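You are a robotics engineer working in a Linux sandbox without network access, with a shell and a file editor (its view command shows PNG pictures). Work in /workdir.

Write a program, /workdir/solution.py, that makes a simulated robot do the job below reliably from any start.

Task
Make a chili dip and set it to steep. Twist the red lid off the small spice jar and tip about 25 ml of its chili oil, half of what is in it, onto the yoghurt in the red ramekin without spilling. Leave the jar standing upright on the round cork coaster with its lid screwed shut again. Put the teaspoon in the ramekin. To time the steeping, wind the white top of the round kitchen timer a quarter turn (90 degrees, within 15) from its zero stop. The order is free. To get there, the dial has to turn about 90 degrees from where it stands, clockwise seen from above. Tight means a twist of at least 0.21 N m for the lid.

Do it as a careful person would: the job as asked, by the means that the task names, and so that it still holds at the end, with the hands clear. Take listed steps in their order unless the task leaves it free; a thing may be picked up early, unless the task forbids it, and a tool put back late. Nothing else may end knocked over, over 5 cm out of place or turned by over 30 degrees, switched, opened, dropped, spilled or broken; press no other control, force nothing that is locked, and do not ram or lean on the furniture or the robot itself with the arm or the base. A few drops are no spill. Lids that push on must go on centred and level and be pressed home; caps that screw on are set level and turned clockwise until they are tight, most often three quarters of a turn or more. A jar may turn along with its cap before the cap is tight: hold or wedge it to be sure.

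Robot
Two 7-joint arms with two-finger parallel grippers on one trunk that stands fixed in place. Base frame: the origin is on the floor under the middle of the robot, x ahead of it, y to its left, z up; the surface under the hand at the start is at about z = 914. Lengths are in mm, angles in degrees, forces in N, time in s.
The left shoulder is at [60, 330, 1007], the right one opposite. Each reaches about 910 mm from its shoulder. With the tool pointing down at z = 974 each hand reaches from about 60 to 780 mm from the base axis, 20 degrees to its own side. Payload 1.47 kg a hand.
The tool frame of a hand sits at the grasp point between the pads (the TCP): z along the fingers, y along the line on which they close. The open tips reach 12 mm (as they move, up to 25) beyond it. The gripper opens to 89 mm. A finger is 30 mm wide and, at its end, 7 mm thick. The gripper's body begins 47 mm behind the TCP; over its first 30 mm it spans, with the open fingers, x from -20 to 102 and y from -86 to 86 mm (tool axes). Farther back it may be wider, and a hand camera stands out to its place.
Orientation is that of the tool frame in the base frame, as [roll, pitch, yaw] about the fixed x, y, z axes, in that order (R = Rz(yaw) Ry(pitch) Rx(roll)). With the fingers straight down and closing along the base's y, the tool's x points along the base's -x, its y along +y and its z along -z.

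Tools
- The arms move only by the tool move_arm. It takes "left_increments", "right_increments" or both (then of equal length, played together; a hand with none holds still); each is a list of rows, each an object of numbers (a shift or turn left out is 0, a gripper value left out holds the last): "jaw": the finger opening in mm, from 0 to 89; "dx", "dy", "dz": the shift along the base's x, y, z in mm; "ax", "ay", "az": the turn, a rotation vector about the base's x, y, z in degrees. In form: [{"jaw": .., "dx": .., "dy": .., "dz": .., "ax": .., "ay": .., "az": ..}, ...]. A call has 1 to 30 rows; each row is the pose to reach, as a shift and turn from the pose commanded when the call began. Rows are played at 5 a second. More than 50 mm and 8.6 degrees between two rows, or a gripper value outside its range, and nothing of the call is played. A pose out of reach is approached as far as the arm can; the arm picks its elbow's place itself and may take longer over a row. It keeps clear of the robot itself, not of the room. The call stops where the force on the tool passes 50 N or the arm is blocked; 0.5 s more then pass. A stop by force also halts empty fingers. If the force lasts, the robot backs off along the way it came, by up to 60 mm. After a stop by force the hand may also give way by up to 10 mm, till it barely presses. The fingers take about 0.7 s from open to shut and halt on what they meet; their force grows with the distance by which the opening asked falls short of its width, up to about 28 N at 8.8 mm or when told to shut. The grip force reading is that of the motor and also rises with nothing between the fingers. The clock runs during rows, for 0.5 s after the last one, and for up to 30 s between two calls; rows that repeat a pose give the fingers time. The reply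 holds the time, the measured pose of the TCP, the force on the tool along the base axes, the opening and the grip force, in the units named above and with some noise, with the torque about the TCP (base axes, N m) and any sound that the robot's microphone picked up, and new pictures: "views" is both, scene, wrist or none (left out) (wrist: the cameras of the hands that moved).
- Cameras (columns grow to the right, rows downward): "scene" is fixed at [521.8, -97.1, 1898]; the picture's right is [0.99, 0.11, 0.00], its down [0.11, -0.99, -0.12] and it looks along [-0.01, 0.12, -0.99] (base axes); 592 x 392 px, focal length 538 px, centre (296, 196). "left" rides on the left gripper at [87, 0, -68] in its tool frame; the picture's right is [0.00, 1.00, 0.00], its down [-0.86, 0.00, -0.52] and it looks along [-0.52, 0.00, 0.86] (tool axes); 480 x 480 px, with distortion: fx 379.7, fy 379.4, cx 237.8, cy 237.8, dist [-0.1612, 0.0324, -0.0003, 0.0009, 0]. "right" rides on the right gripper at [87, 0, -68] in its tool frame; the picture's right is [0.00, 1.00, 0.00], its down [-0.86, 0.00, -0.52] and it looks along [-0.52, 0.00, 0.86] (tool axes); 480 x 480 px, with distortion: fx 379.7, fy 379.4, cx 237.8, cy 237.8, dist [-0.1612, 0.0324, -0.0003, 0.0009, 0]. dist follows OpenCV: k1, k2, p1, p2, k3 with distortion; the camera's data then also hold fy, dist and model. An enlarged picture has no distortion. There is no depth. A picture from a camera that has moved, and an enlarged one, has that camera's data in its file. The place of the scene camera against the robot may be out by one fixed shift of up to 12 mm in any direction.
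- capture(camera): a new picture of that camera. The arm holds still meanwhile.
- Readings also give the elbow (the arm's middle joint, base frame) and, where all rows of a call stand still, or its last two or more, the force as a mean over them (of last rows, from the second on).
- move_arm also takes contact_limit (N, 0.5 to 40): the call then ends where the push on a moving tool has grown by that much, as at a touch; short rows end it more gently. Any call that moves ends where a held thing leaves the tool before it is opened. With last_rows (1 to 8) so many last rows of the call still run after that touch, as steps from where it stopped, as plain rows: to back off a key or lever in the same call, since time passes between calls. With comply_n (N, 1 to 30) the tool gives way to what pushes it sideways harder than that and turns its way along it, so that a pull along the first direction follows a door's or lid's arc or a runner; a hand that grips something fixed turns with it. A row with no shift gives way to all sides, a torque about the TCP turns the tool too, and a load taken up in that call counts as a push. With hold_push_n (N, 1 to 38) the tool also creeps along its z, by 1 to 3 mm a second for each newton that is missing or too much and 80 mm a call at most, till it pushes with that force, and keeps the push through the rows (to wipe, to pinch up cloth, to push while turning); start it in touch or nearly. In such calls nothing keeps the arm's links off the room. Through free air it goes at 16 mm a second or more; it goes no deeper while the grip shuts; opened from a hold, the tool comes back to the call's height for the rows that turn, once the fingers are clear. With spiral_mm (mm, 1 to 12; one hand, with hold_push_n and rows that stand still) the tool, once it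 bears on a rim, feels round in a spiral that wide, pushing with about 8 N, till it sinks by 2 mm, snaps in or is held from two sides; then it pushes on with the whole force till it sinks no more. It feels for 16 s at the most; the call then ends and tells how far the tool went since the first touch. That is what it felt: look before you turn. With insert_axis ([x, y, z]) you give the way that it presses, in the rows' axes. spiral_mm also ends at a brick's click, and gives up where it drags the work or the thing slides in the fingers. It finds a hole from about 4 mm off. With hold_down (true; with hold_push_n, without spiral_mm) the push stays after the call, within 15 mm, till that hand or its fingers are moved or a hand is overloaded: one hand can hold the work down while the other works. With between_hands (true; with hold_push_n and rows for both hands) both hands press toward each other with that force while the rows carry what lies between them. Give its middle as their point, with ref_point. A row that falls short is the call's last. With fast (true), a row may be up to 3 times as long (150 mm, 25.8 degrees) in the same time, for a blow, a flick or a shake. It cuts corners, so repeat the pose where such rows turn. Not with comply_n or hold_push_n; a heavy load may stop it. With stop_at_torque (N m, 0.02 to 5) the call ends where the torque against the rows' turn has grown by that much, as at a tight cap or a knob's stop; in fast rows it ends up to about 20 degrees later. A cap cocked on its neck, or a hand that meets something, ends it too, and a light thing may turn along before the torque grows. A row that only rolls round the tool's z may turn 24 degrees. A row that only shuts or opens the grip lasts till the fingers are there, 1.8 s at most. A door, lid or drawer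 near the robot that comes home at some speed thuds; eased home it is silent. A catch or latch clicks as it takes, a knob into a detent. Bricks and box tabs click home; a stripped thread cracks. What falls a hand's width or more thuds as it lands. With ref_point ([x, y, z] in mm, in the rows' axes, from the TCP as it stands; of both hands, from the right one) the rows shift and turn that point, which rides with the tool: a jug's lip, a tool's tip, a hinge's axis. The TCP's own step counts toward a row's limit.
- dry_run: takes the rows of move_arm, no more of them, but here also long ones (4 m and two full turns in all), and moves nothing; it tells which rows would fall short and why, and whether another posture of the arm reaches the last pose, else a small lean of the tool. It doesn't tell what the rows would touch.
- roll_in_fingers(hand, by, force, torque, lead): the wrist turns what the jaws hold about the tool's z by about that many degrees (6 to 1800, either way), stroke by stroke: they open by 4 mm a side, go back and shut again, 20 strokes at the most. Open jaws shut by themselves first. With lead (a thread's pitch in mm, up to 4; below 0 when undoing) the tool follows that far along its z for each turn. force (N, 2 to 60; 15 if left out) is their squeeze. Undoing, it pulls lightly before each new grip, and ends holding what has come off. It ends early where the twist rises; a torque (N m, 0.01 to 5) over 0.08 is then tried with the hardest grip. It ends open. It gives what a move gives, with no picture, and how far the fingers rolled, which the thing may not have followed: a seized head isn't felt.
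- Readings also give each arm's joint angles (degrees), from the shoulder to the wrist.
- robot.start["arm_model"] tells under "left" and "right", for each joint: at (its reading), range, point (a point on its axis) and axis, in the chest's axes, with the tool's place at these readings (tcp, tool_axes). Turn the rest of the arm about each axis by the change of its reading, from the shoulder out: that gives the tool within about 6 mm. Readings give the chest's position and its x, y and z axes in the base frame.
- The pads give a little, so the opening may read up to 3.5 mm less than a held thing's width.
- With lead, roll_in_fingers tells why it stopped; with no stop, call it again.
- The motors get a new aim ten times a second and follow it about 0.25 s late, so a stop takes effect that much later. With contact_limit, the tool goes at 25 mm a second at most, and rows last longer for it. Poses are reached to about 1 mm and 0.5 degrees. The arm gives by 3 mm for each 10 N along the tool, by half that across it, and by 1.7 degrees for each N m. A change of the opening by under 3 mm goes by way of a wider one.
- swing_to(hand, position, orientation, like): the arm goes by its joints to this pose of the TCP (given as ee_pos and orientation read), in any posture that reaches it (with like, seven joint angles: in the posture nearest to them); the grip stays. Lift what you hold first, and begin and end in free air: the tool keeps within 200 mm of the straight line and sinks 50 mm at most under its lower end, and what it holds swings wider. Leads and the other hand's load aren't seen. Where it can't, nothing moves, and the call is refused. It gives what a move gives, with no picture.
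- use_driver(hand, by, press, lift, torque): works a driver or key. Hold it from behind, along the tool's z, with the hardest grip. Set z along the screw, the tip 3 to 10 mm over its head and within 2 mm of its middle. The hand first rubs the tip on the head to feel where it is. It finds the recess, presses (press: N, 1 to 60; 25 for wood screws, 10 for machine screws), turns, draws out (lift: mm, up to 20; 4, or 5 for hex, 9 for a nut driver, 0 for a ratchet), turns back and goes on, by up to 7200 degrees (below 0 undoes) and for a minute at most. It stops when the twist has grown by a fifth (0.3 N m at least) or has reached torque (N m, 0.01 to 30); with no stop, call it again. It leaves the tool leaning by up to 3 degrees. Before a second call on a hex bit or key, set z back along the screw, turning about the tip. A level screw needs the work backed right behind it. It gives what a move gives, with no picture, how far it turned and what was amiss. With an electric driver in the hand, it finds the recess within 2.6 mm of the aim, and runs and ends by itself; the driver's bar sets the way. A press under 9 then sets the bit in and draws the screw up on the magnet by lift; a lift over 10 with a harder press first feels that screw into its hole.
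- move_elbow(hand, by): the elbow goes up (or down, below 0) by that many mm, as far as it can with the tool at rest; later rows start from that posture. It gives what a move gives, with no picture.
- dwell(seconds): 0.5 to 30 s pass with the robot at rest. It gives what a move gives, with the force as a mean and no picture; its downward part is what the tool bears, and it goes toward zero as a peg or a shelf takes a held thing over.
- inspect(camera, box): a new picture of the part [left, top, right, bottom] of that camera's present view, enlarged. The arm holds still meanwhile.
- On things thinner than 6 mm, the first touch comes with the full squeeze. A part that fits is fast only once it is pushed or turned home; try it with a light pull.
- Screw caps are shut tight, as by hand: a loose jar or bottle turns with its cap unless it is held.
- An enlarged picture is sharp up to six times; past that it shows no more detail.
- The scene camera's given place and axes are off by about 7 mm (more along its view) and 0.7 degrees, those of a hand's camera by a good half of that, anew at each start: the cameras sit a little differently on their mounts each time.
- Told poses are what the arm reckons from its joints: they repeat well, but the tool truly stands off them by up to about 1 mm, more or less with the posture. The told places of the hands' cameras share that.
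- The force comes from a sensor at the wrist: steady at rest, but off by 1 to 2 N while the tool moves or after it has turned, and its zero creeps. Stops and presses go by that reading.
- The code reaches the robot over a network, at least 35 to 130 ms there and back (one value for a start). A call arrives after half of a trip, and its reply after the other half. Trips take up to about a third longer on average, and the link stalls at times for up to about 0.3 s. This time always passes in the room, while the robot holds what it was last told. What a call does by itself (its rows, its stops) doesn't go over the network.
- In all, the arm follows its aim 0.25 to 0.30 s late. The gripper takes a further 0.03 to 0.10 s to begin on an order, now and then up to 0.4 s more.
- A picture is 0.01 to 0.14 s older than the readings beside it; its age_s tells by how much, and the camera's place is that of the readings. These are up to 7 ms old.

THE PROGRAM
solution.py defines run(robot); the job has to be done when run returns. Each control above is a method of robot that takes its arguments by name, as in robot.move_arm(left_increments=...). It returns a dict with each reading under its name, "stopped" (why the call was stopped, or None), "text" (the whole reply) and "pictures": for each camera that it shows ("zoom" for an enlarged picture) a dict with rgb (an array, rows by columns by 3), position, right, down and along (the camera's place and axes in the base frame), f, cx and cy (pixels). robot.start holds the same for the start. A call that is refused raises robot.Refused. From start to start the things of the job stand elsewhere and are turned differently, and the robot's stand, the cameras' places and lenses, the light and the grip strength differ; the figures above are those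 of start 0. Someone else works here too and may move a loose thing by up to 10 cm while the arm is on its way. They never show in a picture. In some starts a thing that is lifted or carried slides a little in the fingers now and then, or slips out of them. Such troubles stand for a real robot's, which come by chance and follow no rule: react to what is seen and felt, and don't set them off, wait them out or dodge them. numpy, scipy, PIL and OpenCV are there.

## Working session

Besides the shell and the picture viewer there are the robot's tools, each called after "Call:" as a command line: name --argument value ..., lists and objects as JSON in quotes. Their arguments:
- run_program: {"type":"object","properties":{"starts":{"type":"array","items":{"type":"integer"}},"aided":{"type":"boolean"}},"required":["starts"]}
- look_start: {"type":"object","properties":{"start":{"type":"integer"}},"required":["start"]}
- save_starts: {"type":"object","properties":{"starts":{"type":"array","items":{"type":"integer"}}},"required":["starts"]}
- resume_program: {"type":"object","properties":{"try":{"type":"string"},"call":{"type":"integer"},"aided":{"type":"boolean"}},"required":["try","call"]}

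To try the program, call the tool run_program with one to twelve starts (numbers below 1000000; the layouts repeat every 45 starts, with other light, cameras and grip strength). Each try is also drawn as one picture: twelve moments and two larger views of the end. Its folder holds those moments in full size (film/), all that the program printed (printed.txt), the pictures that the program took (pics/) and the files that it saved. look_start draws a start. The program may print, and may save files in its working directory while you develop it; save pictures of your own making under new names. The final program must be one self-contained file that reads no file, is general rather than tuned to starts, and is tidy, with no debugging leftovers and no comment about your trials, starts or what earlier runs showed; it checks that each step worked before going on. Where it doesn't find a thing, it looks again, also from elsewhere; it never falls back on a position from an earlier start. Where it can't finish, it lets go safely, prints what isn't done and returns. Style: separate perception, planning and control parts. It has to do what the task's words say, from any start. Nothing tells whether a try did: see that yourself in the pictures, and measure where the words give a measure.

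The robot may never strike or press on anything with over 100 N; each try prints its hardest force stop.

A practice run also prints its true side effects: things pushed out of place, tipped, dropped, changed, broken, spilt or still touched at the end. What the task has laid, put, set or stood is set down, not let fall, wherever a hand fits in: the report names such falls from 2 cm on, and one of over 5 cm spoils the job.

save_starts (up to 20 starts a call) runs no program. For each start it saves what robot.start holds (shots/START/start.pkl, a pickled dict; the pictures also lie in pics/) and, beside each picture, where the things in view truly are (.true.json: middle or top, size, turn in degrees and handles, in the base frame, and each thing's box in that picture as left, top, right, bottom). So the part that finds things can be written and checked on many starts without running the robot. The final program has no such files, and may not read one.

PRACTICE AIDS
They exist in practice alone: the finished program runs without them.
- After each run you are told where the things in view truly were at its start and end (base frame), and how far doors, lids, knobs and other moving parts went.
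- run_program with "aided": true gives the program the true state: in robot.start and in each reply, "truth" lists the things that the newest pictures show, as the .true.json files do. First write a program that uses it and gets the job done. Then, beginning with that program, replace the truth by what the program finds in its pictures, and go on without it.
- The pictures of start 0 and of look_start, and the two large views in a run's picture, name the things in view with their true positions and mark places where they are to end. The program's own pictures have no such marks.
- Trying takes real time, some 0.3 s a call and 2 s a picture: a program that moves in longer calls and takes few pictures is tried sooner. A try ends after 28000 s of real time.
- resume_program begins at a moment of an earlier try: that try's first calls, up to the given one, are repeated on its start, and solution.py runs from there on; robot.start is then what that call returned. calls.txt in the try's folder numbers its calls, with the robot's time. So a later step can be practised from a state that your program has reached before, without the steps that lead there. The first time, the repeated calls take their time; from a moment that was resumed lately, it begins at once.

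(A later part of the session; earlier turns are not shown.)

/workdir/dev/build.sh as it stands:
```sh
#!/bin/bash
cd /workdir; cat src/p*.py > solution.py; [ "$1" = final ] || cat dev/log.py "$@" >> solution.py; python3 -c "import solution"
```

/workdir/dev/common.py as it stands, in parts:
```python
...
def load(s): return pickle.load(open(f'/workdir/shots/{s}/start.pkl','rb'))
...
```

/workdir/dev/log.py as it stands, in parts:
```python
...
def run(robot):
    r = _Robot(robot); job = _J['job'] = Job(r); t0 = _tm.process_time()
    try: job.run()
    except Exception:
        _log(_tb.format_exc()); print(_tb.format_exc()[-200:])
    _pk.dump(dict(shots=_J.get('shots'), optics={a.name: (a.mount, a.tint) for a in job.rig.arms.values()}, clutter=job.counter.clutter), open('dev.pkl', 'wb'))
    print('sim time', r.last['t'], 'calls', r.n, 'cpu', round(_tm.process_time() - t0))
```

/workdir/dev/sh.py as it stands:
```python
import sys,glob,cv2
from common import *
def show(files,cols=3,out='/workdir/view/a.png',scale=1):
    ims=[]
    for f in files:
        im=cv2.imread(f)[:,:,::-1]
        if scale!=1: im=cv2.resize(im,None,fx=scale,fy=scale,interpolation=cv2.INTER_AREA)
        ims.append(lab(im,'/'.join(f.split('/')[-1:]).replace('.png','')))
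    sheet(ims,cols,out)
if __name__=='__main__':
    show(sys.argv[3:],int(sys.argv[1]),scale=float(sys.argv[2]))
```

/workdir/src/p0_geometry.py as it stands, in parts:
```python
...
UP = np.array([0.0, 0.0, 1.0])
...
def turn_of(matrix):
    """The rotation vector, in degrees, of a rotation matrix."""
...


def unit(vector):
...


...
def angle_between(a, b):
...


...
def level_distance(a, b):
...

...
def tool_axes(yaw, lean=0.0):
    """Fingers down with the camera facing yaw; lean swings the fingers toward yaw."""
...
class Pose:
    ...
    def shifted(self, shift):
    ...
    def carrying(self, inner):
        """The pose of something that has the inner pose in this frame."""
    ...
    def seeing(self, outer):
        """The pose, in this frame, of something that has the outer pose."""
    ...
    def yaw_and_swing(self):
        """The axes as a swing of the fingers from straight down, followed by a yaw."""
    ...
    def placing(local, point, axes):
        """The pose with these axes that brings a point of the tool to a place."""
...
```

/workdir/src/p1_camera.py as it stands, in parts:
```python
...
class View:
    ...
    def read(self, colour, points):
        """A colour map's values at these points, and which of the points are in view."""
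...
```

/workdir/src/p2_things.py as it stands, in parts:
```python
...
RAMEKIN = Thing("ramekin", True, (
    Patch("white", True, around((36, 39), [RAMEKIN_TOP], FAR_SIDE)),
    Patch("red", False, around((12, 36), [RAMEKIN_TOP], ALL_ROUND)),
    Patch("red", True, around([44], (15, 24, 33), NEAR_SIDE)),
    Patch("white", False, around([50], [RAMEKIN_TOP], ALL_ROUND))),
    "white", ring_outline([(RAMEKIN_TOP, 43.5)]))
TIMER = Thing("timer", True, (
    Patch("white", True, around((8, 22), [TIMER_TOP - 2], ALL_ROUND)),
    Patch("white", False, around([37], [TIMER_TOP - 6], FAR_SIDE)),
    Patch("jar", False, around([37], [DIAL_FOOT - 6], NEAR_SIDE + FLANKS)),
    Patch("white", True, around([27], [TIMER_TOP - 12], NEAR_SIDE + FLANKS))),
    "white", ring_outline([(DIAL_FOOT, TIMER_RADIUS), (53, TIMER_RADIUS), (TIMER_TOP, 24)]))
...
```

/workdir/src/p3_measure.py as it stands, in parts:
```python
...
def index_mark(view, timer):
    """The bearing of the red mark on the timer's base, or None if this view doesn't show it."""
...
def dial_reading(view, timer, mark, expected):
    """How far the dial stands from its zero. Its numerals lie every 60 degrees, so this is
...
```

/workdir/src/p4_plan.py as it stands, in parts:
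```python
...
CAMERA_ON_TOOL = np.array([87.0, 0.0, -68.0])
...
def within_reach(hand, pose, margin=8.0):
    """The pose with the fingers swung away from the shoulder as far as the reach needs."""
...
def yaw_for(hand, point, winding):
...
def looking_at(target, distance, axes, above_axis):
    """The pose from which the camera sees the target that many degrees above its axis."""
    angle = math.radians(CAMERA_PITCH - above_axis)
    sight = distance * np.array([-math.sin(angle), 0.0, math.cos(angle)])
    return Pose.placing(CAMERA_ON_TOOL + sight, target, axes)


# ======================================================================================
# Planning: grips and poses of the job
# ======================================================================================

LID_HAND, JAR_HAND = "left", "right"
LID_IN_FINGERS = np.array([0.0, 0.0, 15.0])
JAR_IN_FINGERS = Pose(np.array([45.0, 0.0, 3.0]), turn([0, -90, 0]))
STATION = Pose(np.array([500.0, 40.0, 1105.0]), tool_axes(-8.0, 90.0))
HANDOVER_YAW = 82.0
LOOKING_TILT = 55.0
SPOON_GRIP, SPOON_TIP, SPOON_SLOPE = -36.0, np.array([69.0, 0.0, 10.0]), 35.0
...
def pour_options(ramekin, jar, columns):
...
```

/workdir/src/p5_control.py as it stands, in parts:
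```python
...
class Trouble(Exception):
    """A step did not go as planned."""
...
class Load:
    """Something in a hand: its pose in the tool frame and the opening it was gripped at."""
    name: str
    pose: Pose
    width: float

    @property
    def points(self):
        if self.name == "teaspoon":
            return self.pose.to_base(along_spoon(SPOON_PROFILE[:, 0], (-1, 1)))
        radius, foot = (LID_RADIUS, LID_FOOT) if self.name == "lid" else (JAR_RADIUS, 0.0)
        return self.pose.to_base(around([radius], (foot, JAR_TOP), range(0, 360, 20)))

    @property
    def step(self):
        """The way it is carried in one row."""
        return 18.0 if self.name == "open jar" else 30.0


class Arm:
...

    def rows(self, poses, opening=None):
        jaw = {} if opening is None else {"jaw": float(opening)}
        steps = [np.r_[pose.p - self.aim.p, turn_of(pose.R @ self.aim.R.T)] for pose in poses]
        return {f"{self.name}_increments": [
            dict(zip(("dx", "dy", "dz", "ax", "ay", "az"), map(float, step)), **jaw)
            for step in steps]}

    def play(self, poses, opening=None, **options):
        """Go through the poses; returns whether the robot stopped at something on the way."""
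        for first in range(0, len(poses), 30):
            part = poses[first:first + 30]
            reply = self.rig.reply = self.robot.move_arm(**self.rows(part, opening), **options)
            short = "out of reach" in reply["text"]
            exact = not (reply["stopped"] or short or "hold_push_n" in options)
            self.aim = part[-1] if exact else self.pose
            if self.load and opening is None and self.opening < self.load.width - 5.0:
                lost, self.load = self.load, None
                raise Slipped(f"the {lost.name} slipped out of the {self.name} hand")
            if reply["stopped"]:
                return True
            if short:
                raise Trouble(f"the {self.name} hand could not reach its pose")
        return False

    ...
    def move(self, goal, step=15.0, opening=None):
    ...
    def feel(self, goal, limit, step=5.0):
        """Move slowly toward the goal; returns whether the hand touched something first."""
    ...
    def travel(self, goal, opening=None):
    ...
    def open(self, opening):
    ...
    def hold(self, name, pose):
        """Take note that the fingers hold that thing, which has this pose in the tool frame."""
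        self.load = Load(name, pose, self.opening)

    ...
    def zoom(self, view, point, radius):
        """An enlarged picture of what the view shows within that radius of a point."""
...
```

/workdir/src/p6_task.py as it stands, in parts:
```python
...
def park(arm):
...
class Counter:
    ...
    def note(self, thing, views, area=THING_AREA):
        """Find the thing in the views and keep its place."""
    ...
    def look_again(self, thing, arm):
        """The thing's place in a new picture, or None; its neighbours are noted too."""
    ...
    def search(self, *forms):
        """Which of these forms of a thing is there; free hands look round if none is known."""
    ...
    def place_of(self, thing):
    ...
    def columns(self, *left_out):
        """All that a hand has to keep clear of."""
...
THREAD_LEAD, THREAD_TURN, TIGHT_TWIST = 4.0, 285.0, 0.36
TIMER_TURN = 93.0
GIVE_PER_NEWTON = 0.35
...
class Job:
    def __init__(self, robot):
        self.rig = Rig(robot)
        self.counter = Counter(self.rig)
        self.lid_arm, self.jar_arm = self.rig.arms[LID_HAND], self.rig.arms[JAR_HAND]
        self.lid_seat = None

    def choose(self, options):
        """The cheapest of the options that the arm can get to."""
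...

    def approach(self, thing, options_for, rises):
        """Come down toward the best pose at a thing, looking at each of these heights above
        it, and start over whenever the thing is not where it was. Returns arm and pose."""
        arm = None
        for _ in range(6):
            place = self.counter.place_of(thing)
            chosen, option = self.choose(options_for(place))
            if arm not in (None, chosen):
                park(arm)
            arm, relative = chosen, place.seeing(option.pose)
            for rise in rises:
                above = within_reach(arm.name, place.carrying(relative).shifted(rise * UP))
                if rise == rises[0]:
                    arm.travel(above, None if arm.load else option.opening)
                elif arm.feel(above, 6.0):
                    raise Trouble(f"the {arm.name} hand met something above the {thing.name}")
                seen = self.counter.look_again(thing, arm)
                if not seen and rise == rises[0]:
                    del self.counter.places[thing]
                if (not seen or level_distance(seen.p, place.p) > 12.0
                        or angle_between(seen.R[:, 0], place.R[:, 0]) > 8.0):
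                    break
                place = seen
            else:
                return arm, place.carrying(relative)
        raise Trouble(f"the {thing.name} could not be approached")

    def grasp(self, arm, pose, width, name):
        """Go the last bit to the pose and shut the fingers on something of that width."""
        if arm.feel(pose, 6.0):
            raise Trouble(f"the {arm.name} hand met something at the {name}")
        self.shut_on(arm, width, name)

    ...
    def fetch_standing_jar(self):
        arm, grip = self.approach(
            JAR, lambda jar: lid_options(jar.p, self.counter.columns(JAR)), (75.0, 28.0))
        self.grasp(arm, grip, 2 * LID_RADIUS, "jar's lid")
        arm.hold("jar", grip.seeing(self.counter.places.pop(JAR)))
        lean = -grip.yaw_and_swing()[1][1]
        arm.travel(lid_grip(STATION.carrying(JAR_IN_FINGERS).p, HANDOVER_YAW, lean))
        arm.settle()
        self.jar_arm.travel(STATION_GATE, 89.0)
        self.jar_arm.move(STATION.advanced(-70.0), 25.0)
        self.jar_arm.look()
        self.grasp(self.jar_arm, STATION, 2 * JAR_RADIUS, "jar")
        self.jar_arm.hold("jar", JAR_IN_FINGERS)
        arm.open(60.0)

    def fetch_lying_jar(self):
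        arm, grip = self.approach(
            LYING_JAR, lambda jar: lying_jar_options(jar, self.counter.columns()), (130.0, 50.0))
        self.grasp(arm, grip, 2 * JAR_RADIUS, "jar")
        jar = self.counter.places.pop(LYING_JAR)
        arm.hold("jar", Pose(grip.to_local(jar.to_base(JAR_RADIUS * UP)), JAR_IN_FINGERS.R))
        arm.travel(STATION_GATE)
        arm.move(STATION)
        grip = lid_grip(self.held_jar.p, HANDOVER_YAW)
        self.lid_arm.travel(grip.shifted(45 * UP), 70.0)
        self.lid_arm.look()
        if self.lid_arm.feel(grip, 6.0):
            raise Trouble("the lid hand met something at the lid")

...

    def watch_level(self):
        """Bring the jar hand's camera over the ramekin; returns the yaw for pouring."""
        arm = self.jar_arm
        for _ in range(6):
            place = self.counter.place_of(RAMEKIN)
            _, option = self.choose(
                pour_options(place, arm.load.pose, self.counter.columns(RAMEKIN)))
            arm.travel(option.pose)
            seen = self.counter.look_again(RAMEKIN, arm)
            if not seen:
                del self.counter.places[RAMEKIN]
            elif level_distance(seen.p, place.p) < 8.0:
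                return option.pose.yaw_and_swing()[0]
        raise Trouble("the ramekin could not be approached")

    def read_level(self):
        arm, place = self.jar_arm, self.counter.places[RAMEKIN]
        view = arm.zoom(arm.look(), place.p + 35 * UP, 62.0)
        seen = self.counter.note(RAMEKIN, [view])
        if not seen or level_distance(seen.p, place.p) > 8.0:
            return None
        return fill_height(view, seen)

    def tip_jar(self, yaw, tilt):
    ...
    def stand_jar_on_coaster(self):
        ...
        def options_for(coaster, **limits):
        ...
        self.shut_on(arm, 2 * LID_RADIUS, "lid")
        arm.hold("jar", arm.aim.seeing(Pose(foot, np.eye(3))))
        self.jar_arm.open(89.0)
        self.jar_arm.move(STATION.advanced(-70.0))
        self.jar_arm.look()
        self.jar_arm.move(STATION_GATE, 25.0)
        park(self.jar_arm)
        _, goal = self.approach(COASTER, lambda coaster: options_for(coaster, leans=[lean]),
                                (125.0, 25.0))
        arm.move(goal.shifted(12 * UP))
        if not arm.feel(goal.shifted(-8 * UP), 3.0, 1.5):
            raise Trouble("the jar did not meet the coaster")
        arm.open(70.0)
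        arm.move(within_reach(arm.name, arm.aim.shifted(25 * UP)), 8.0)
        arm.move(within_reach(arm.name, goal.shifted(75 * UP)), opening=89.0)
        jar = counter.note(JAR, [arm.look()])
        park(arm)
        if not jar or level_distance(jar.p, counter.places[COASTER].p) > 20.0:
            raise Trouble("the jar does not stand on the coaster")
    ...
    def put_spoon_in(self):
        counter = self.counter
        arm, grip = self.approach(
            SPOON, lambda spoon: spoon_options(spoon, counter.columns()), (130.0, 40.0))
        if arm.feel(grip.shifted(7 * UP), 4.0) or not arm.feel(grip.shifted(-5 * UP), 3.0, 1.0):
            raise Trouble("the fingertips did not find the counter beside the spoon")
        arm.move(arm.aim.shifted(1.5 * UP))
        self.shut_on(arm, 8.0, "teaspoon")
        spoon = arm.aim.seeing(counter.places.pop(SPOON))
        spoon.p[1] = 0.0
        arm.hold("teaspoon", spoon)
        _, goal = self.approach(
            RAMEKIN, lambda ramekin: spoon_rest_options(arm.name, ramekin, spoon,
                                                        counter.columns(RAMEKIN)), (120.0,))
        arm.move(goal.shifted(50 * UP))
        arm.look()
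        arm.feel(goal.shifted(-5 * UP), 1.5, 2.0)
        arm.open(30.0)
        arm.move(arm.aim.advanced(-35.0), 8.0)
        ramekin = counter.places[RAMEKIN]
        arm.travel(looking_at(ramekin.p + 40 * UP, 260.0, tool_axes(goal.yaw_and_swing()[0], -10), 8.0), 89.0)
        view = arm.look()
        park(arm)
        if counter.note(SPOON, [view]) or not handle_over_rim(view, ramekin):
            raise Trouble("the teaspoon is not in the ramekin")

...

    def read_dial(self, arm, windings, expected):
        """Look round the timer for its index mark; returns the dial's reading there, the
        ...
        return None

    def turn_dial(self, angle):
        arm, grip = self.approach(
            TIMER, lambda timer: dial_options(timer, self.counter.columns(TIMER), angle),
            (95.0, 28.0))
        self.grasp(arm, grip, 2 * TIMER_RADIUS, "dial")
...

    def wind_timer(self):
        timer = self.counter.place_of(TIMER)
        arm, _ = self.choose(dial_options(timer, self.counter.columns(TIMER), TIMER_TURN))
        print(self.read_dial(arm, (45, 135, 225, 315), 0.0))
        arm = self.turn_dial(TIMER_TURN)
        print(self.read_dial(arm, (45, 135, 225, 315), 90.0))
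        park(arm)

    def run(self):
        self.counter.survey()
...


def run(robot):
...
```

View /workdir/view/a.png

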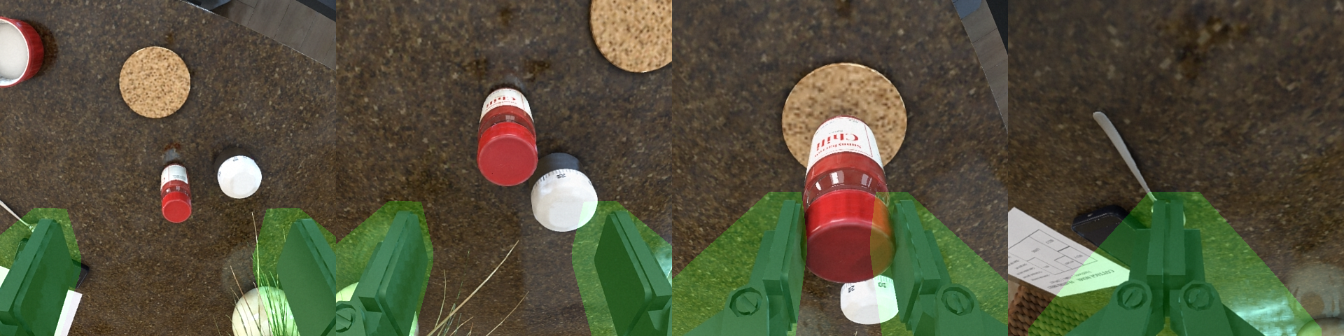

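Call:
run_program --starts '[0]' --aided true

```text
start 0: the program ran to its end; ended at 566 s after 303 calls; force stops 0; side effects: teaspoon is still touched; picture: runs/015_start0/film.png
truly, at the start (base frame, mm): spice jar middle [535.0, 111.0, 964.0], turned 9.0 degrees; ramekin middle [426.0, -172.0, 937.0], turned -26.0 degrees; coaster middle [408.0, 33.0, 917.0], turned -40.0 degrees; teaspoon middle [716.0, -131.0, 921.0], turned 71.0 degrees; dial middle [486.0, 193.0, 962.0], turned to 0.0 degrees (shut 0.0, open 355.0); lid middle [535.0, 111.0, 1008.0], turned 9.0 degrees; kitchen timer middle [486.0, 193.0, 931.0], turned -113.0 degrees; grass leaves middle [646.0, 358.0, 1092.0], turned to 1.4 degrees (shut -85.0, open 70.0); grass leaves middle [694.0, 327.0, 1073.0], turned to 0.3 degrees (shut -85.0, open 70.0)
truly, at the end (base frame, mm): spice jar middle [407.0, 32.0, 970.0], turned -21.0 degrees; ramekin middle [426.0, -172.0, 937.0], turned -25.0 degrees; coaster middle [408.0, 33.0, 917.0], turned -40.0 degrees; teaspoon middle [399.0, -188.0, 1077.0], turned 32.0 degrees; dial middle [486.0, 193.0, 962.0], turned to 0.0 degrees (shut 0.0, open 355.0); lid middle [407.0, 32.0, 1014.0], turned -2.0 degrees; succulent middle [650.0, -320.0, 966.0], turned 20.0 degrees; grass leaves middle [648.0, 439.0, 1108.0], turned to 0.8 degrees (shut -85.0, open 70.0); grass leaves middle [646.0, 358.0, 1092.0], turned to 1.4 degrees (shut -85.0, open 70.0); grass leaves middle [671.0, 431.0, 1154.0], turned to 0.8 degrees (shut -85.0, open 70.0); kitchen timer middle [486.0, 193.0, 931.0], turned -113.0 degrees
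truly, parts that move: dial turns from 0 (shut) to 355 (open) degrees: 0 at the start, 0 to 0 on the way, 0 at the end; grass leaves turns from -85 (shut) to 70 (open) degrees: 1.4 at the start, 0 to 1.4 on the way, 1.4 at the end; grass leaves turns from -85 (shut) to 70 (open) degrees: 0.3 at the start, 0 to 0.3 on the way, 0 at the end; grass leaves turns from -85 (shut) to 70 (open) degrees: 0.2 at the start, 0.1 to 0.2 on the way, 0.2 at the end; grass leaves turns from -85 (shut) to 70 (open) degrees: 0 at the start, 0 to 0 on the way, 0 at the end; grass leaves turns from -85 (shut) to 70 (open) degrees: 0.8 at the start, 0.8 to 0.8 on the way, 0.8 at the end; grass leaves turns from -85 (shut) to 70 (open) degrees: 0.1 at the start, 0.1 to 0.1 on the way, 0.1 at the end; grass leaves turns from -85 (shut) to 70 (open) degrees: 0 at the start, 0 to 0 on the way, 0 at the end
 f(*a, **k)
             ~^^^^^^^^^
  File "solution.py", line 1185, in approach
    raise Trouble(f"the {thing.name} could not be approached")
<run_path>.Trouble: the ramekin could not be approached

sim time 566.0 calls 303 cpu 14
```

```bash
cd /workdir; n=$(grep -n 'approach(coaster' runs/015_start0/log.txt | head -1 | cut -d: -f1); cut -c1-190 runs/015_start0/log.txt | sed -n "$n,\$p" | head -62; cd dev; python3 sh.py 4 0.7 $(ls ../runs/015_start0/pics/*.png | tail -n +33 | head -8)
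```

```text
> approach(coaster, (125.00,25.00))
< choose = (left,opt(0 P[ 407.2   32.7 1029. ]y54s[0. 0.] w95 m171))
   143 t274 l n8  p[407.0, 32.3, 1152.8] o[179.9, 0.1, -125.5] F[0.3, -0.5, -0.2] T[0.09, 0.06, 0.02] w38.9 j7 -84.8
   145 capture left t275
      SLID spice jar in left off [ 1.4 -0.8  2.9] tilt 1 expected 0
< note(coaster) = P[407.8  33.5 914. ]y0z[ 0.   0.  57.3]
< note(timer) = None
   146 t280 l n21 {'contact_limit': 6.0} p[407.8, 33.5, 1053.2] o[179.9, 0.1, -125.5] F[-0.3, 0.0, -0.2] T[0.0, -0.04, 0.01] w38.9 j7 -84.9
   148 capture left t281
      SLID spice jar in left off [ 1.3 -1.1  3.2] tilt 1 expected 0
< note(coaster) = P[407.7  33.2 914. ]y0z[ 0.   0.  57.3]
< note(timer) = None
< approach = (left,P[ 407.7   33.2 1029. ]y54s[0. 0.])
   149 t282 l n1  p[406.9, 33.2, 1040.3] o[179.9, 0.1, -125.5] F[-0.1, -0.2, -0.1] T[0.02, -0.02, 0.0] w38.9 j7 -84.8
   150 t284 l n14 {'contact_limit': 3.0} p[407.7, 32.8, 1032.1] o[179.9, 0.1, -125.5] F[0.1, 0.2, 0.5] T[0.0, 0.03, 0.0] w38.9 j7 -84.8 stopped in row 9 (left hand): the force on the tool ch
   151 t285 l n2  p[407.6, 32.8, 1032.1] o[179.9, 0.1, -125.5] F[0.0, 0.3, -0.1] T[-0.05, 0.0, 0.01] w70.0 j7 -84.8
   152 t287 l n4  p[407.5, 33.1, 1057.0] o[-180.0, 0.1, -125.5] F[-0.1, 0.2, -0.3] T[-0.02, 0.0, 0.0] w70.0 j7 -84.8
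   153 t288 l n4  p[407.2, 33.4, 1103.7] o[-180.0, 0.1, -125.5] F[0.3, 0.0, 0.2] T[0.0, 0.05, 0.0] w88.7 j7 -84.9
   155 capture left t289
      MOVED spice jar [408.  32. 991.] -> [407.  32. 970.] tilt 0
      MOVED lid [ 407.   33. 1036.] -> [ 407.   32. 1014.] tilt 0
< note(jar) = P[406.9  31.2 920. ]y0z[ 0.   0.  57.3]
   156 t293 l n14  p[269.5, 401.1, 1249.4] o[-179.9, -0.4, -109.6] F[0.2, 0.1, -0.1] T[-0.02, 0.03, 0.01] w88.7 j7 -103.7
> put_spoon_in()
> approach(teaspoon, (130.00,40.00))
   157 dry right hand would fall short: row 15, 16, 17, 18, 19, 20, 21 (row 15: joint 7 at its end (1 is at the shoulder); short by 6.0 mm and 66.0 degrees; another postur
   158 dry right hand would fall short: row 15, 16, 17, 18, 19, 20, 21 (row 15: joint 7 at its end (1 is at the shoulder); short by 6.0 mm and 65.0 degrees; another postur
< choose = (right,opt(85 P[ 702.9 -163.7  938.7]y-110s[0. 0.] w124 m22))
   160 t297 r n16  p[702.6, -163.5, 1068.5] o[173.7, -4.3, 70.7] F[0.5, -0.8, 0.4] T[0.13, 0.09, 0.01] w29.5 j7 -57.3
   162 capture right t298
< note(teaspoon) = P[ 715.6 -130.4  914. ]y71z[ 0.   0.  57.3]
   163 t303 r n19 {'contact_limit': 6.0} p[703.7, -164.6, 978.7] o[179.9, 0.3, 70.6] F[-0.1, -0.1, -0.1] T[0.02, -0.02, 0.01] w29.5 j7 -57.4
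   165 capture right t304
< note(teaspoon) = P[ 715.4 -131.6  914. ]y71z[ 0.   0.  57.3]
< approach = (right,P[ 703.8 -165.7  938.7]y-109s[0. 0.])
   166 t306 r n7 {'contact_limit': 4.0} p[703.6, -165.9, 945.5] o[-179.9, 0.4, 71.1] F[0.1, 0.0, 0.2] T[0.0, 0.02, -0.01] w29.5 j7 -58.0
   167 t310 r n12 {'contact_limit': 3.0} p[703.7, -165.9, 938.7] o[-180.0, 0.4, 71.1] F[-0.2, -0.2, 0.5] T[0.03, -0.02, 0.0] w29.5 j7 -58.1 stopped in row 12 (right hand): the force on the t
   168 t310 r n1  p[703.6, -165.9, 940.0] o[-180.0, 0.4, 71.1] F[0.1, -0.4, -0.2] T[0.06, 0.02, -0.01] w29.5 j7 -58.0
> shut_on(right, 8.00, teaspoon)
   169 t312 r n3  p[703.6, -165.9, 940.2] o[-180.0, 0.4, 71.0] F[0.2, -0.3, -0.3] T[0.05, 0.03, -0.01] w8.5 j7 -58.0
> approach(ramekin, (120.00))
< choose = (right,opt(1 P[ 385.5 -196.3  994.6]y-150s[  0.1 -35.4] w172 m146))
   171 t318 r n26  p[385.0, -195.9, 1114.5] o[-179.8, 35.3, 30.0] F[0.0, 0.0, -0.7] T[-0.01, 0.04, 0.0] w8.5 j7 -6.9
   173 capture right t319
      held teaspoon in right off [0.4 0.7 0.1] tilt 35 expected 35
< note(ramekin) = None
   174 t320 l n4  p[269.7, 400.8, 1249.4] o[-179.9, -0.3, -109.6] F[0.1, 0.7, -0.2] T[-0.1, 0.02, 0.0] w88.7 j7 -103.7
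   175 t325 r n21  p[270.2, -399.8, 1249.8] o[-179.9, 0.1, 109.9] F[0.0, 0.4, -0.9] T[-0.08, 0.0, -0.01] w8.5 j7 -91.1
   176 t328 l n13  p[420.0, 60.4, 1229.4] o[179.8, -5.4, -159.6] F[0.1, 0.5, -0.3] T[-0.07, 0.04, 0.01] w88.7 j7 -124.9
   178 capture left t330
      held teaspoon in right off [ 0.9 -0.4 -0.3] tilt 2 expected 0
   179 t334 l n18  p[469.2, 171.0, 1249.5] o[179.9, -20.3, -79.7] F[-0.2, 0.3, -0.2] T[-0.07, -0.03, 0.01] w88.7 j7 -63.5
   181 capture left t335
      SLID teaspoon in right off [ 0.8 -0.6 -0.3] tilt 3 expected 0
   182 t339 l n16  p[499.5, 120.9, 1259.5] o[179.8, -35.2, -14.7] F[0.4, 0.4, -0.3] T[-0.05, 0.02, -0.02] w88.7 j7 14.8
   184 capture left t340
      SLID teaspoon in right off [ 1.  -0.3  0.6] tilt 3 expected 0
   185 t342 l n9  p[519.7, 301.1, 1299.4] o[180.0, -35.3, 5.1] F[0.3, 0.5, 0.0] T[-0.07, 0.02, -0.02] w88.7 j7 15.0
   187 capture left t343
      SLID teaspoon in right off [ 0.9 -0.3  0.6] tilt 3 expected 0
   188 t348 l n17  p[439.7, 250.8, 1239.5] o[179.9, -10.2, 70.3] F[0.2, 0.3, -0.2] T[-0.04, 0.03, 0.0] w88.7 j7 84.5
   190 capture left t349
```

View /workdir/view/a.png

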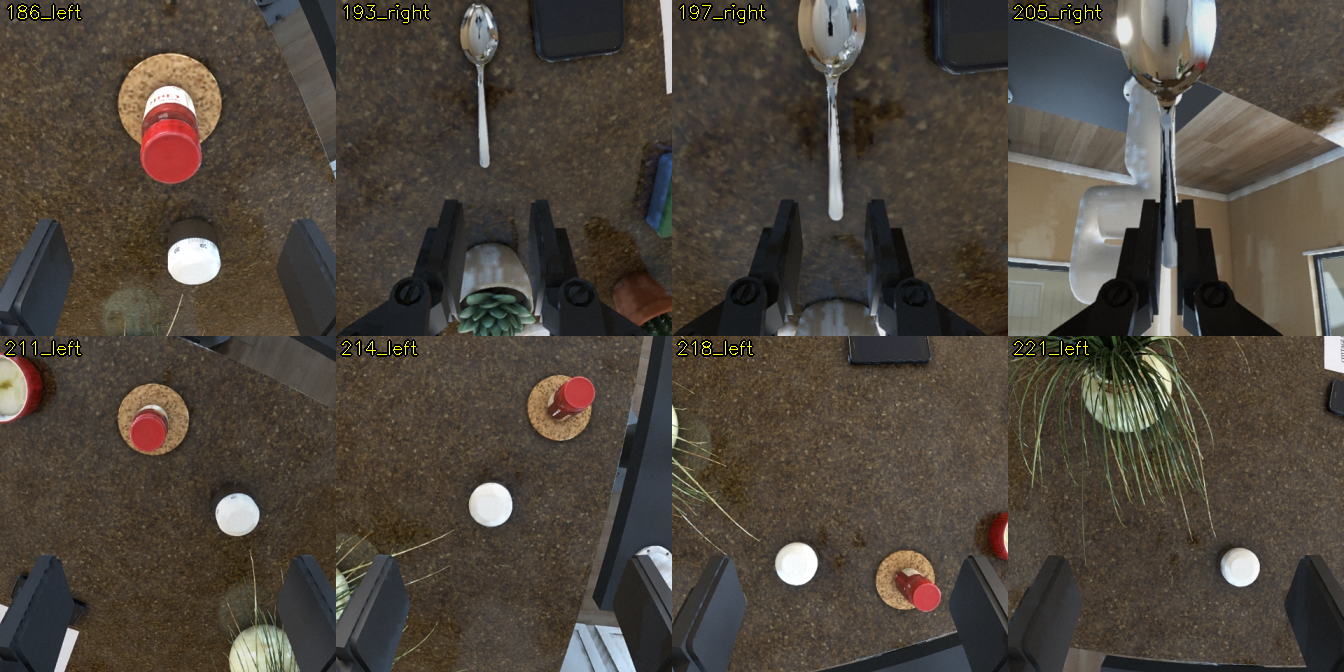

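```bash
cd /workdir; cat > dev/ed.py <<'E'
def sub(path,old,new,count=1):
    path='/workdir/'+path; s=open(path).read(); assert old in s,(path,old); open(path,'w').write(s.replace(old,new) if count==0 else s.replace(old,new,count))
def between(path,start,end,new):
    path='/workdir/'+path; s=open(path).read(); a=s.index(start); b=s.index(end,a+1) if end else len(s); open(path,'w').write(s[:a]+new+s[b:])
E
cd dev; python3 - <<'E'
from ed import *
between('src/p5_control.py','    def rows(','    def play(','''    def rows(self, poses, opening=None):
        """The poses as rows for the robot; their turns count on past half a circle."""
        rows, last = [], np.zeros(3)
        for pose in poses:
            rotation = turn_of(pose.R @ self.aim.R.T)
            if rotation @ last < -90.0 ** 2:
                rotation = rotation - 360.0 * unit(rotation)
            step, last = np.r_[pose.p - self.aim.p, rotation], rotation
            rows.append(dict(zip(("dx", "dy", "dz", "ax", "ay", "az"), map(float, step))))
            if opening is not None:
                rows[-1]["jaw"] = float(opening)
        return {f"{self.name}_increments": rows}

''')
p='src/p6_task.py'
between(p,'    def approach(','    def grasp(','''    def approach(self, thing, options_for, looks):
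        """Come up to the best pose at a thing by way of the looks, each of which turns that
        pose into one to look from. Starts over whenever the thing is not where it was.
        Returns the arm and the pose."""
        arm = None
        for _ in range(6):
            place = self.counter.place_of(thing)
            chosen, option = self.choose(options_for(place))
            if arm not in (None, chosen):
                park(arm)
            arm, relative = chosen, place.seeing(option.pose)
            for look in looks:
                pose = within_reach(arm.name, look(place, place.carrying(relative)))
                if look is looks[0]:
                    arm.travel(pose, None if arm.load else option.opening)
                elif arm.feel(pose, 6.0):
                    raise Trouble(f"the {arm.name} hand met something above the {thing.name}")
                seen = self.counter.look_again(thing, arm)
                if not seen and look is looks[0]:
                    del self.counter.places[thing]
                if (not seen or level_distance(seen.p, place.p) > 12.0
                        or angle_between(seen.R[:, 0], place.R[:, 0]) > 8.0):
                    break
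                place = seen
            else:
                return arm, place.carrying(relative)
        raise Trouble(f"the {thing.name} could not be approached")

''')
sub(p,"(75.0, 28.0))","above(75, 28))")
sub(p,"(130.0, 50.0))","above(130, 50))")
sub(p,"(125.0, 25.0))","above(125, 25))")
sub(p,"(130.0, 40.0))","above(130, 40))")
sub(p,"(95.0, 28.0))","above(95, 28))")
sub(p,'''        arm.move(goal.shifted(12 * UP))
        if not arm.feel(goal.shifted(-8 * UP), 3.0, 1.5):''','''        arm.move(goal.shifted(25 * UP))
        if not arm.feel(goal.shifted(-8 * UP), 3.0, 1.5):''')
sub(p,'''counter.columns(RAMEKIN)), (120.0,))
        arm.move(goal.shifted(50 * UP))
        arm.look()
''','''counter.columns(RAMEKIN)), [overlooking])
        arm.travel(goal.shifted(50 * UP))
        arm.look()
''')
sub(p,'''        arm.travel(looking_at(ramekin.p + 40 * UP, 260.0, tool_axes(goal.yaw_and_swing()[0], -10), 8.0), 89.0)
''','''        arm.travel(overlooking(ramekin, goal, 0.0), 89.0)
''')
between(p,'    def watch_level(','    def read_level(','''    def watch_level(self):
        """Bring the jar hand's camera over the ramekin; returns the yaw for pouring."""
        jar, counter = self.jar_arm.load.pose, self.counter
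        _, pose = self.approach(
            RAMEKIN, lambda ramekin: pour_options(ramekin, jar, counter.columns(RAMEKIN)), above(0))
        return pose.yaw_and_swing()[0]

''')
sub('src/p4_plan.py','''    return Pose.placing(CAMERA_ON_TOOL + sight, target, axes)
''','''    return Pose.placing(CAMERA_ON_TOOL + sight, target, axes)


def above(*heights):
    """Looks at a thing from these heights over the pose that the hand is to take at it."""
    return [lambda place, pose, height=height: pose.shifted(height * UP) for height in heights]


def overlooking(place, pose, aside=65.0):
    """A look down on a thing with the wrist wound as in the pose, past what the hand holds."""
    axes = tool_axes(pose.yaw_and_swing()[0], -10.0)
    return looking_at(place.p + 40 * UP + aside * axes[:, 1], 270.0, axes, 8.0)
''')
E
cd ..; dev/build.sh
```

```text
(no output)
```

Call:
run_program --starts '[0]' --aided true

```text
start 0: the program ran to its end; ended at 427 s after 234 calls; force stops 0; side effects: none; picture: runs/016_start0/film.png
truly, at the start (base frame, mm): spice jar middle [535.0, 111.0, 964.0], turned 9.0 degrees; ramekin middle [426.0, -172.0, 937.0], turned -26.0 degrees; coaster middle [408.0, 33.0, 917.0], turned -40.0 degrees; teaspoon middle [716.0, -131.0, 921.0], turned 71.0 degrees; dial middle [486.0, 193.0, 962.0], turned to 0.0 degrees (shut 0.0, open 355.0); lid middle [535.0, 111.0, 1008.0], turned 9.0 degrees; kitchen timer middle [486.0, 193.0, 931.0], turned -113.0 degrees; grass leaves middle [646.0, 358.0, 1092.0], turned to 1.4 degrees (shut -85.0, open 70.0); grass leaves middle [694.0, 327.0, 1073.0], turned to 0.3 degrees (shut -85.0, open 70.0)
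truly, at the end (base frame, mm): spice jar middle [408.0, 32.0, 970.0], turned -22.0 degrees; ramekin middle [426.0, -172.0, 937.0], turned -26.0 degrees; coaster middle [408.0, 33.0, 917.0], turned -40.0 degrees; teaspoon middle [455.0, -160.0, 955.0], turned -137.0 degrees; dial middle [488.0, 191.0, 962.0], turned to 86.9 degrees (shut 0.0, open 355.0); grass leaves middle [646.0, 358.0, 1092.0], turned to 1.4 degrees (shut -85.0, open 70.0); kitchen timer middle [488.0, 191.0, 931.0], turned -115.0 degrees
truly, parts that move: dial turns from 0 (shut) to 355 (open) degrees: 0 at the start, 0 to 90.5 on the way, 86.9 at the end; grass leaves turns from -85 (shut) to 70 (open) degrees: 1.4 at the start, 0 to 1.4 on the way, 1.4 at the end; grass leaves turns from -85 (shut) to 70 (open) degrees: 0.3 at the start, 0 to 0.3 on the way, 0.3 at the end; grass leaves turns from -85 (shut) to 70 (open) degrees: 0.2 at the start, 0.1 to 0.2 on the way, 0.2 at the end; grass leaves turns from -85 (shut) to 70 (open) degrees: 0 at the start, 0 to 0 on the way, 0 at the end; grass leaves turns from -85 (shut) to 70 (open) degrees: 0.8 at the start, 0.8 to 0.8 on the way, 0.8 at the end; grass leaves turns from -85 (shut) to 70 (open) degrees: 0.1 at the start, 0.1 to 0.1 on the way, 0.1 at the end; grass leaves turns from -85 (shut) to 70 (open) degrees: 0 at the start, 0 to 0 on the way, 0 at the end
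(np.float64(1.3593046409812004), 157.8973078603996, 315)
(np.float64(87.3306524117974), 155.9422865124169, 315)
sim time 427.3 calls 234 cpu 11
```

```bash
cd /workdir; n=$(grep -n 'shut_on(right, 8' runs/016_start0/log.txt | head -1 | cut -d: -f1); cut -c1-190 runs/016_start0/log.txt | sed -n "$n,\$p" | grep -v -e capture -e inspect | head -60; cd dev; python3 sh.py 5 0.65 $(ls ../runs/016_start0/pics/*.png | tail -n +36 | sed -n '1,3p;7,8p;11,14p;20,21p;23p' | head -10); ls ../runs/016_start0/film
```

```text
> shut_on(right, 8.00, teaspoon)
   168 t316 r n3  p[702.3, -163.6, 941.5] o[-179.9, 0.1, -110.3] F[-0.2, 0.0, 2.6] T[-0.08, 0.04, -0.01] w7.6 j7 124.7
> approach(ramekin, (.))
< choose = (right,opt(0 P[ 470.5 -147.3  994.2]y-150s[-0.1 34.8] w174 m350))
   170 t323 r n30  p[483.3, -224.5, 1126.9] o[180.0, -8.8, 10.8] F[0.0, 0.1, -0.1] T[0.0, 0.01, 0.0] w2.9 j7 2.7
   171 t325 r n5  p[449.8, -234.4, 1134.4] o[-180.0, -10.2, 29.9] F[0.2, 0.0, -0.5] T[0.02, 0.01, 0.0] w2.9 j7 -18.1
      SLID teaspoon in right off [-0.4  3.3  0.1] tilt 92 expected 10
< note(ramekin) = P[ 424.5 -171.2  914. ]y0z[ 0.   0.  57.3]
< approach = (right,P[ 466.8 -146.9  994.2]y-150s[-0.1 34.8])
   174 t329 r n12  p[467.0, -146.8, 1043.6] o[179.8, -35.1, 29.8] F[0.7, -0.3, -0.2] T[0.05, 0.1, 0.04] w2.9 j7 -15.6
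      SLID teaspoon in right off [-0.3  3.4 -0.4] tilt 96 expected 35
   177 t336 r n28 {'contact_limit': 1.5} p[467.4, -146.7, 997.1] o[179.8, -35.0, 29.8] F[0.0, 0.0, -0.3] T[0.0, -0.01, 0.0] w2.9 j7 -17.3 stopped in row 26 (right hand): the force on the too
   178 t337 r n2  p[467.3, -146.7, 997.1] o[179.8, -35.0, 29.8] F[-0.1, 0.1, 0.0] T[-0.02, -0.01, -0.01] w30.1 j7 -17.4
   179 t339 r n5  p[449.2, -157.3, 1026.4] o[179.8, -35.1, 29.8] F[-0.2, -0.2, -0.2] T[0.04, -0.04, -0.01] w30.1 j7 -16.6
   180 t342 r n10  p[412.6, -178.0, 1135.2] o[-179.6, -10.1, 29.8] F[0.0, -0.2, 0.0] T[0.02, 0.0, 0.0] w88.7 j7 -10.4
      MOVED teaspoon [ 453. -159. 1008.] -> [ 455. -160.  955.] tilt 29
   183 t347 r n17  p[269.7, -400.5, 1250.6] o[-180.0, 0.0, 110.1] F[-0.3, 0.1, -0.1] T[-0.01, -0.06, 0.0] w88.7 j7 -102.4
< note(teaspoon) = None
< handle_over_rim(P[ 424.5 -171.2  914. ]y0z[ 0.   0.  57.3]) = True
> wind_timer()
< choose = (left,opt(11 P[485.5 193.9 975. ]y-163s[0. 0.] w215 m208))
> read_dial(left, (45,135,225,315), 0.00)
   185 t350 l n12  p[465.4, 183.7, 1055.1] o[179.9, 7.6, -152.5] F[0.5, 0.1, 0.0] T[-0.02, 0.07, 0.0] w88.7 j7 -123.5
< note(timer) = P[486.4 193.4 914. ]y0z[ 0.   0.  57.3]
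< index_mark(P[486.4 193.4 914. ]y0z[ 0.   0.  57.3]) = None
   189 t356 l n17  p[495.7, 174.3, 1055.7] o[-180.0, 7.7, -62.7] F[0.0, 0.0, -0.1] T[-0.01, 0.0, 0.0] w88.7 j7 -40.1
< note(timer) = P[485.3 193.4 914. ]y0z[ 0.   0.  57.3]
< index_mark(P[485.3 193.4 914. ]y0z[ 0.   0.  57.3]) = None
   193 t361 l n17  p[504.4, 203.2, 1056.0] o[-179.9, 7.8, 27.1] F[0.1, 0.1, 0.3] T[-0.01, 0.0, -0.01] w88.7 j7 39.3
< note(timer) = P[486.  192.7 914. ]y0z[ 0.   0.  57.3]
< index_mark(P[486.  192.7 914. ]y0z[ 0.   0.  57.3]) = None
   197 t366 l n17  p[475.3, 212.8, 1055.0] o[180.0, 7.6, 117.3] F[0.1, -0.1, 0.1] T[0.0, 0.01, -0.02] w88.7 j7 132.0
< note(timer) = P[486.4 192.6 914. ]y0z[ 0.   0.  57.3]
< index_mark(P[486.4 192.6 914. ]y0z[ 0.   0.  57.3]) = 157.90
< dial_reading(P[486.4 192.6 914. ]y0z[ 0.   0.  57.3], 157.90, 0.00) = 1.36
< read_dial = (1.36,157.90,315)
> turn_dial(93.00)
> approach(timer, (.,.))
< choose = (left,opt(11 P[486.4 192.6 975. ]y-163s[0. 0.] w215 m207))
   202 t373 l n20  p[486.2, 192.8, 1069.8] o[179.8, -0.4, 17.1] F[0.4, 0.1, 0.1] T[-0.01, 0.06, 0.0] w88.7 j7 36.8
< note(coaster) = P[407.   32.2 914. ]y0z[ 0.   0.  57.3]
< note(timer) = P[485.7 192.6 914. ]y0z[ 0.   0.  57.3]
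< note(jar) = None
   205 t378 l n14 {'contact_limit': 6.0} p[485.7, 192.5, 1002.4] o[179.9, -0.3, 17.1] F[0.3, -0.1, 0.2] T[0.01, 0.04, 0.01] w88.7 j7 36.8
< note(coaster) = None
< note(timer) = P[485.6 192.6 914. ]y0z[ 0.   0.  57.3]
< note(jar) = None
< approach = (left,P[485.6 192.6 975. ]y-163s[0. 0.])
> grasp(left, P[485.6 192.6 975. ]y-163s[0. 0.], 62.00, dial)
   208 t381 l n6 {'contact_limit': 6.0} p[485.1, 192.7, 974.7] o[179.9, -0.3, 17.1] F[0.1, -0.2, 0.1] T[0.01, 0.0, 0.01] w88.7 j7 36.5
> shut_on(left, 62.00, dial)
   209 t382 l n3  p[485.0, 192.7, 974.9] o[179.8, -0.4, 17.1] F[-0.2, -0.3, 0.3] T[0.03, -0.03, 0.0] w61.6 j7 36.5
   210 t385 l n10 {'hold_push_n': 12.0} p[486.0, 192.2, 974.6] o[179.8, -0.5, 17.2] F[-4.3, 1.8, 11.8] T[0.1, 0.17, 0.02] w61.9 j7 36.6
   211 t390 l n24 {'hold_push_n': 12.0, 'stop_at_torque': 0.5} p[487.5, 192.2, 975.1] o[-179.5, -0.5, -75.7] F[-0.3, 0.5, 12.0] T[-0.12, 0.29, 0.01] w61.6 j7 -56.5
   212 t391 l n1  p[487.3, 192.1, 975.2] o[-179.3, -0.4, -75.7] F[1.0, -0.3, 7.0] T[-0.13, 0.08, 0.02] w61.6 j7 -56.3
   213 t393 l n2  p[487.2, 192.2, 975.2] o[-179.4, -0.4, -75.7] F[0.0, -0.1, -0.2] T[0.01, 0.01, 0.01] w88.7 j7 -56.4
   214 t395 l n5  p[485.2, 192.6, 1004.9] o[-179.3, 0.0, -75.7] F[-0.2, -0.1, -0.2] T[0.01, -0.03, -0.01] w88.7 j7 -55.6
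< turn_dial = left
> read_dial(left, (45,135,225,315), 90.00)
   215 t399 l n19  p[464.0, 183.0, 1047.8] o[-179.9, 8.4, -152.9] F[0.2, 0.0, 0.0] T[0.01, 0.06, 0.01] w88.7 j7 -123.3
00_0s.png
01_25s.png
02_48s.png
03_76s.png
04_98s.png
05_126s.png
06_154s.png
07_198s.png
08_239s.png
09_300s.png
10_356s.png
11_427s.png
```

View /workdir/view/a.png

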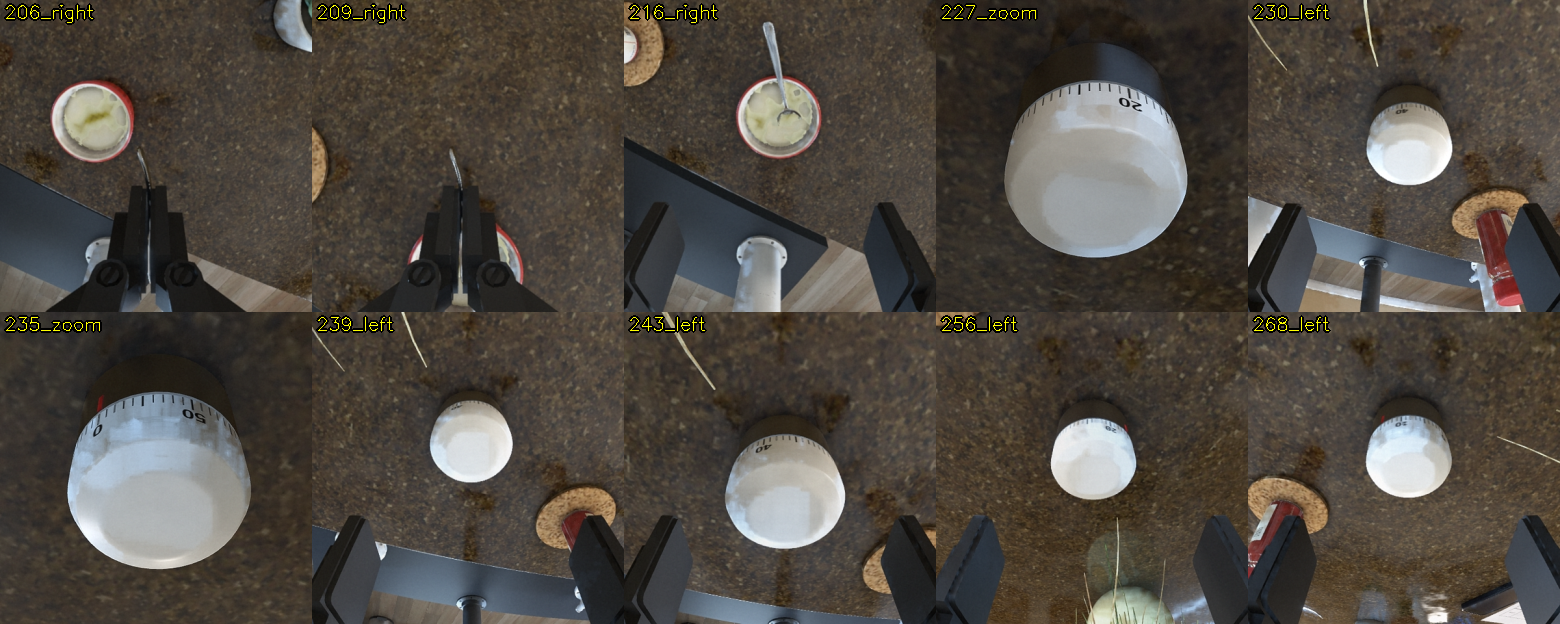

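```bash
cd /workdir/dev; python3 - <<'E'
from ed import *
p='src/p6_task.py'
between(p,'    def read_dial(','    def turn_dial(','''    def read_dial(self, arm, expected):
        """Look round the timer for its index mark, and read the dial there."""
        windings = sorted((45, 135, 225, 315), key=lambda winding: winding != self.mark_winding)
        for winding in windings:
            timer = self.counter.place_of(TIMER)
            axes = tool_axes(yaw_for(arm.name, timer.p, winding), 8.0)
            arm.travel(looking_at(timer.p + 35 * UP, 200.0, axes, 3.0), 89.0)
            view = arm.zoom(arm.look(), timer.p + 35 * UP, 55.0)
            timer = self.counter.note(TIMER, [view])
            mark = index_mark(view, timer) if timer else None
            if mark is not None:
                self.mark_winding = winding
                return dial_reading(view, timer, mark, expected)
        return None

''')
between(p,'    def wind_timer(','    def run(self)','''    def wind_timer(self):
        arm = self.turn_dial(TIMER_TURN)
        self.read_dial(arm, 90.0)
        park(arm)

''')
sub(p,"        self.lid_seat = None\n","        self.lid_seat, self.mark_winding = None, None\n")
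sub(p,"TIMER_TURN = 93.0","TIMER_TURN = 96.0")
sub('src/p5_control.py',"self.opening < self.load.width - 5.0","self.opening < self.load.least_opening")
sub('src/p5_control.py','''    """Something in a hand: its pose in the tool frame and the opening it was gripped at."""
    name: str
    pose: Pose
    width: float
''','''    """Something in a hand, and its pose in the tool frame."""
    name: str
    pose: Pose

    @property
    def least_opening(self):
        return 1.2 if self.name == "teaspoon" else 30.0
''')
sub('src/p5_control.py',"Load(name, pose, self.opening)","Load(name, pose)")
sub('dev/log.py',"print(_tb.format_exc()[-200:])","print(_tb.format_exc().split(chr(10))[-2][:150])")
E
cat > sm.py <<'E'
import sys,glob,re
for d in sorted(glob.glob(f'/workdir/runs/{sys.argv[1]}*'),key=lambda d:int(d.split('start')[1])):
    L=open(d+'/log.txt').read().split('\n'); print('==',d.split('/')[-1]); last=None; lv=[]; step=''
    for l in L:
        if l.startswith('> ') and not l.startswith(('> shut_on','> grasp','> grip_lid','> approach')): step=l[2:].split('(')[0]
        if 'read_level =' in l or 'tip_jar(' in l: lv.append(l.split()[-1].rstrip(')'))
        if 'twist =' in l: tw=l.split()[-1]
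        if l.startswith('> stand_jar'): print('   levels',*lv,'twist',tw)
        key=None
        if 'SLID' in l:
            v=[float(x) for x in re.findall(r'-?\d+\.?\d*',l)]; key=l.split('off')[0]
            if last and last[0]==key and max(abs(a-b) for a,b in zip(v[:3],last[1][:3]))<2 and abs(v[3]-v[4]-last[1][3]+last[1][4])<3: continue
            last=(key,v)
        elif 'MOVED' in l:
            if 'lid' in l.split('[')[0] or step in ('stand_jar_on_coaster','put_spoon_in') and re.search(r'(spice jar|teaspoon) \[.* (99\d|1\d\d\d)\.\] ->',l): continue
        elif l.startswith('!'):
            if last==l.split(' ',2)[2]: continue
            last=l.split(' ',2)[2]
        elif ' dry ' in l or 'leaves' in l or 'timer yaw' in l and abs(float(l.split()[-1]))>8: pass
        elif 'dial_reading' in l: l='dial read '+l.split()[-1]
        elif 'stopped in' in l and 'force on the tool changed' not in l and 'torque grew' not in l: l=l[:22]+l[l.index('stopped in'):]
        else: continue
        print('  ',step[:12],l.strip()[:170])
E
cd ..; dev/build.sh
```

```text
(no output)
```

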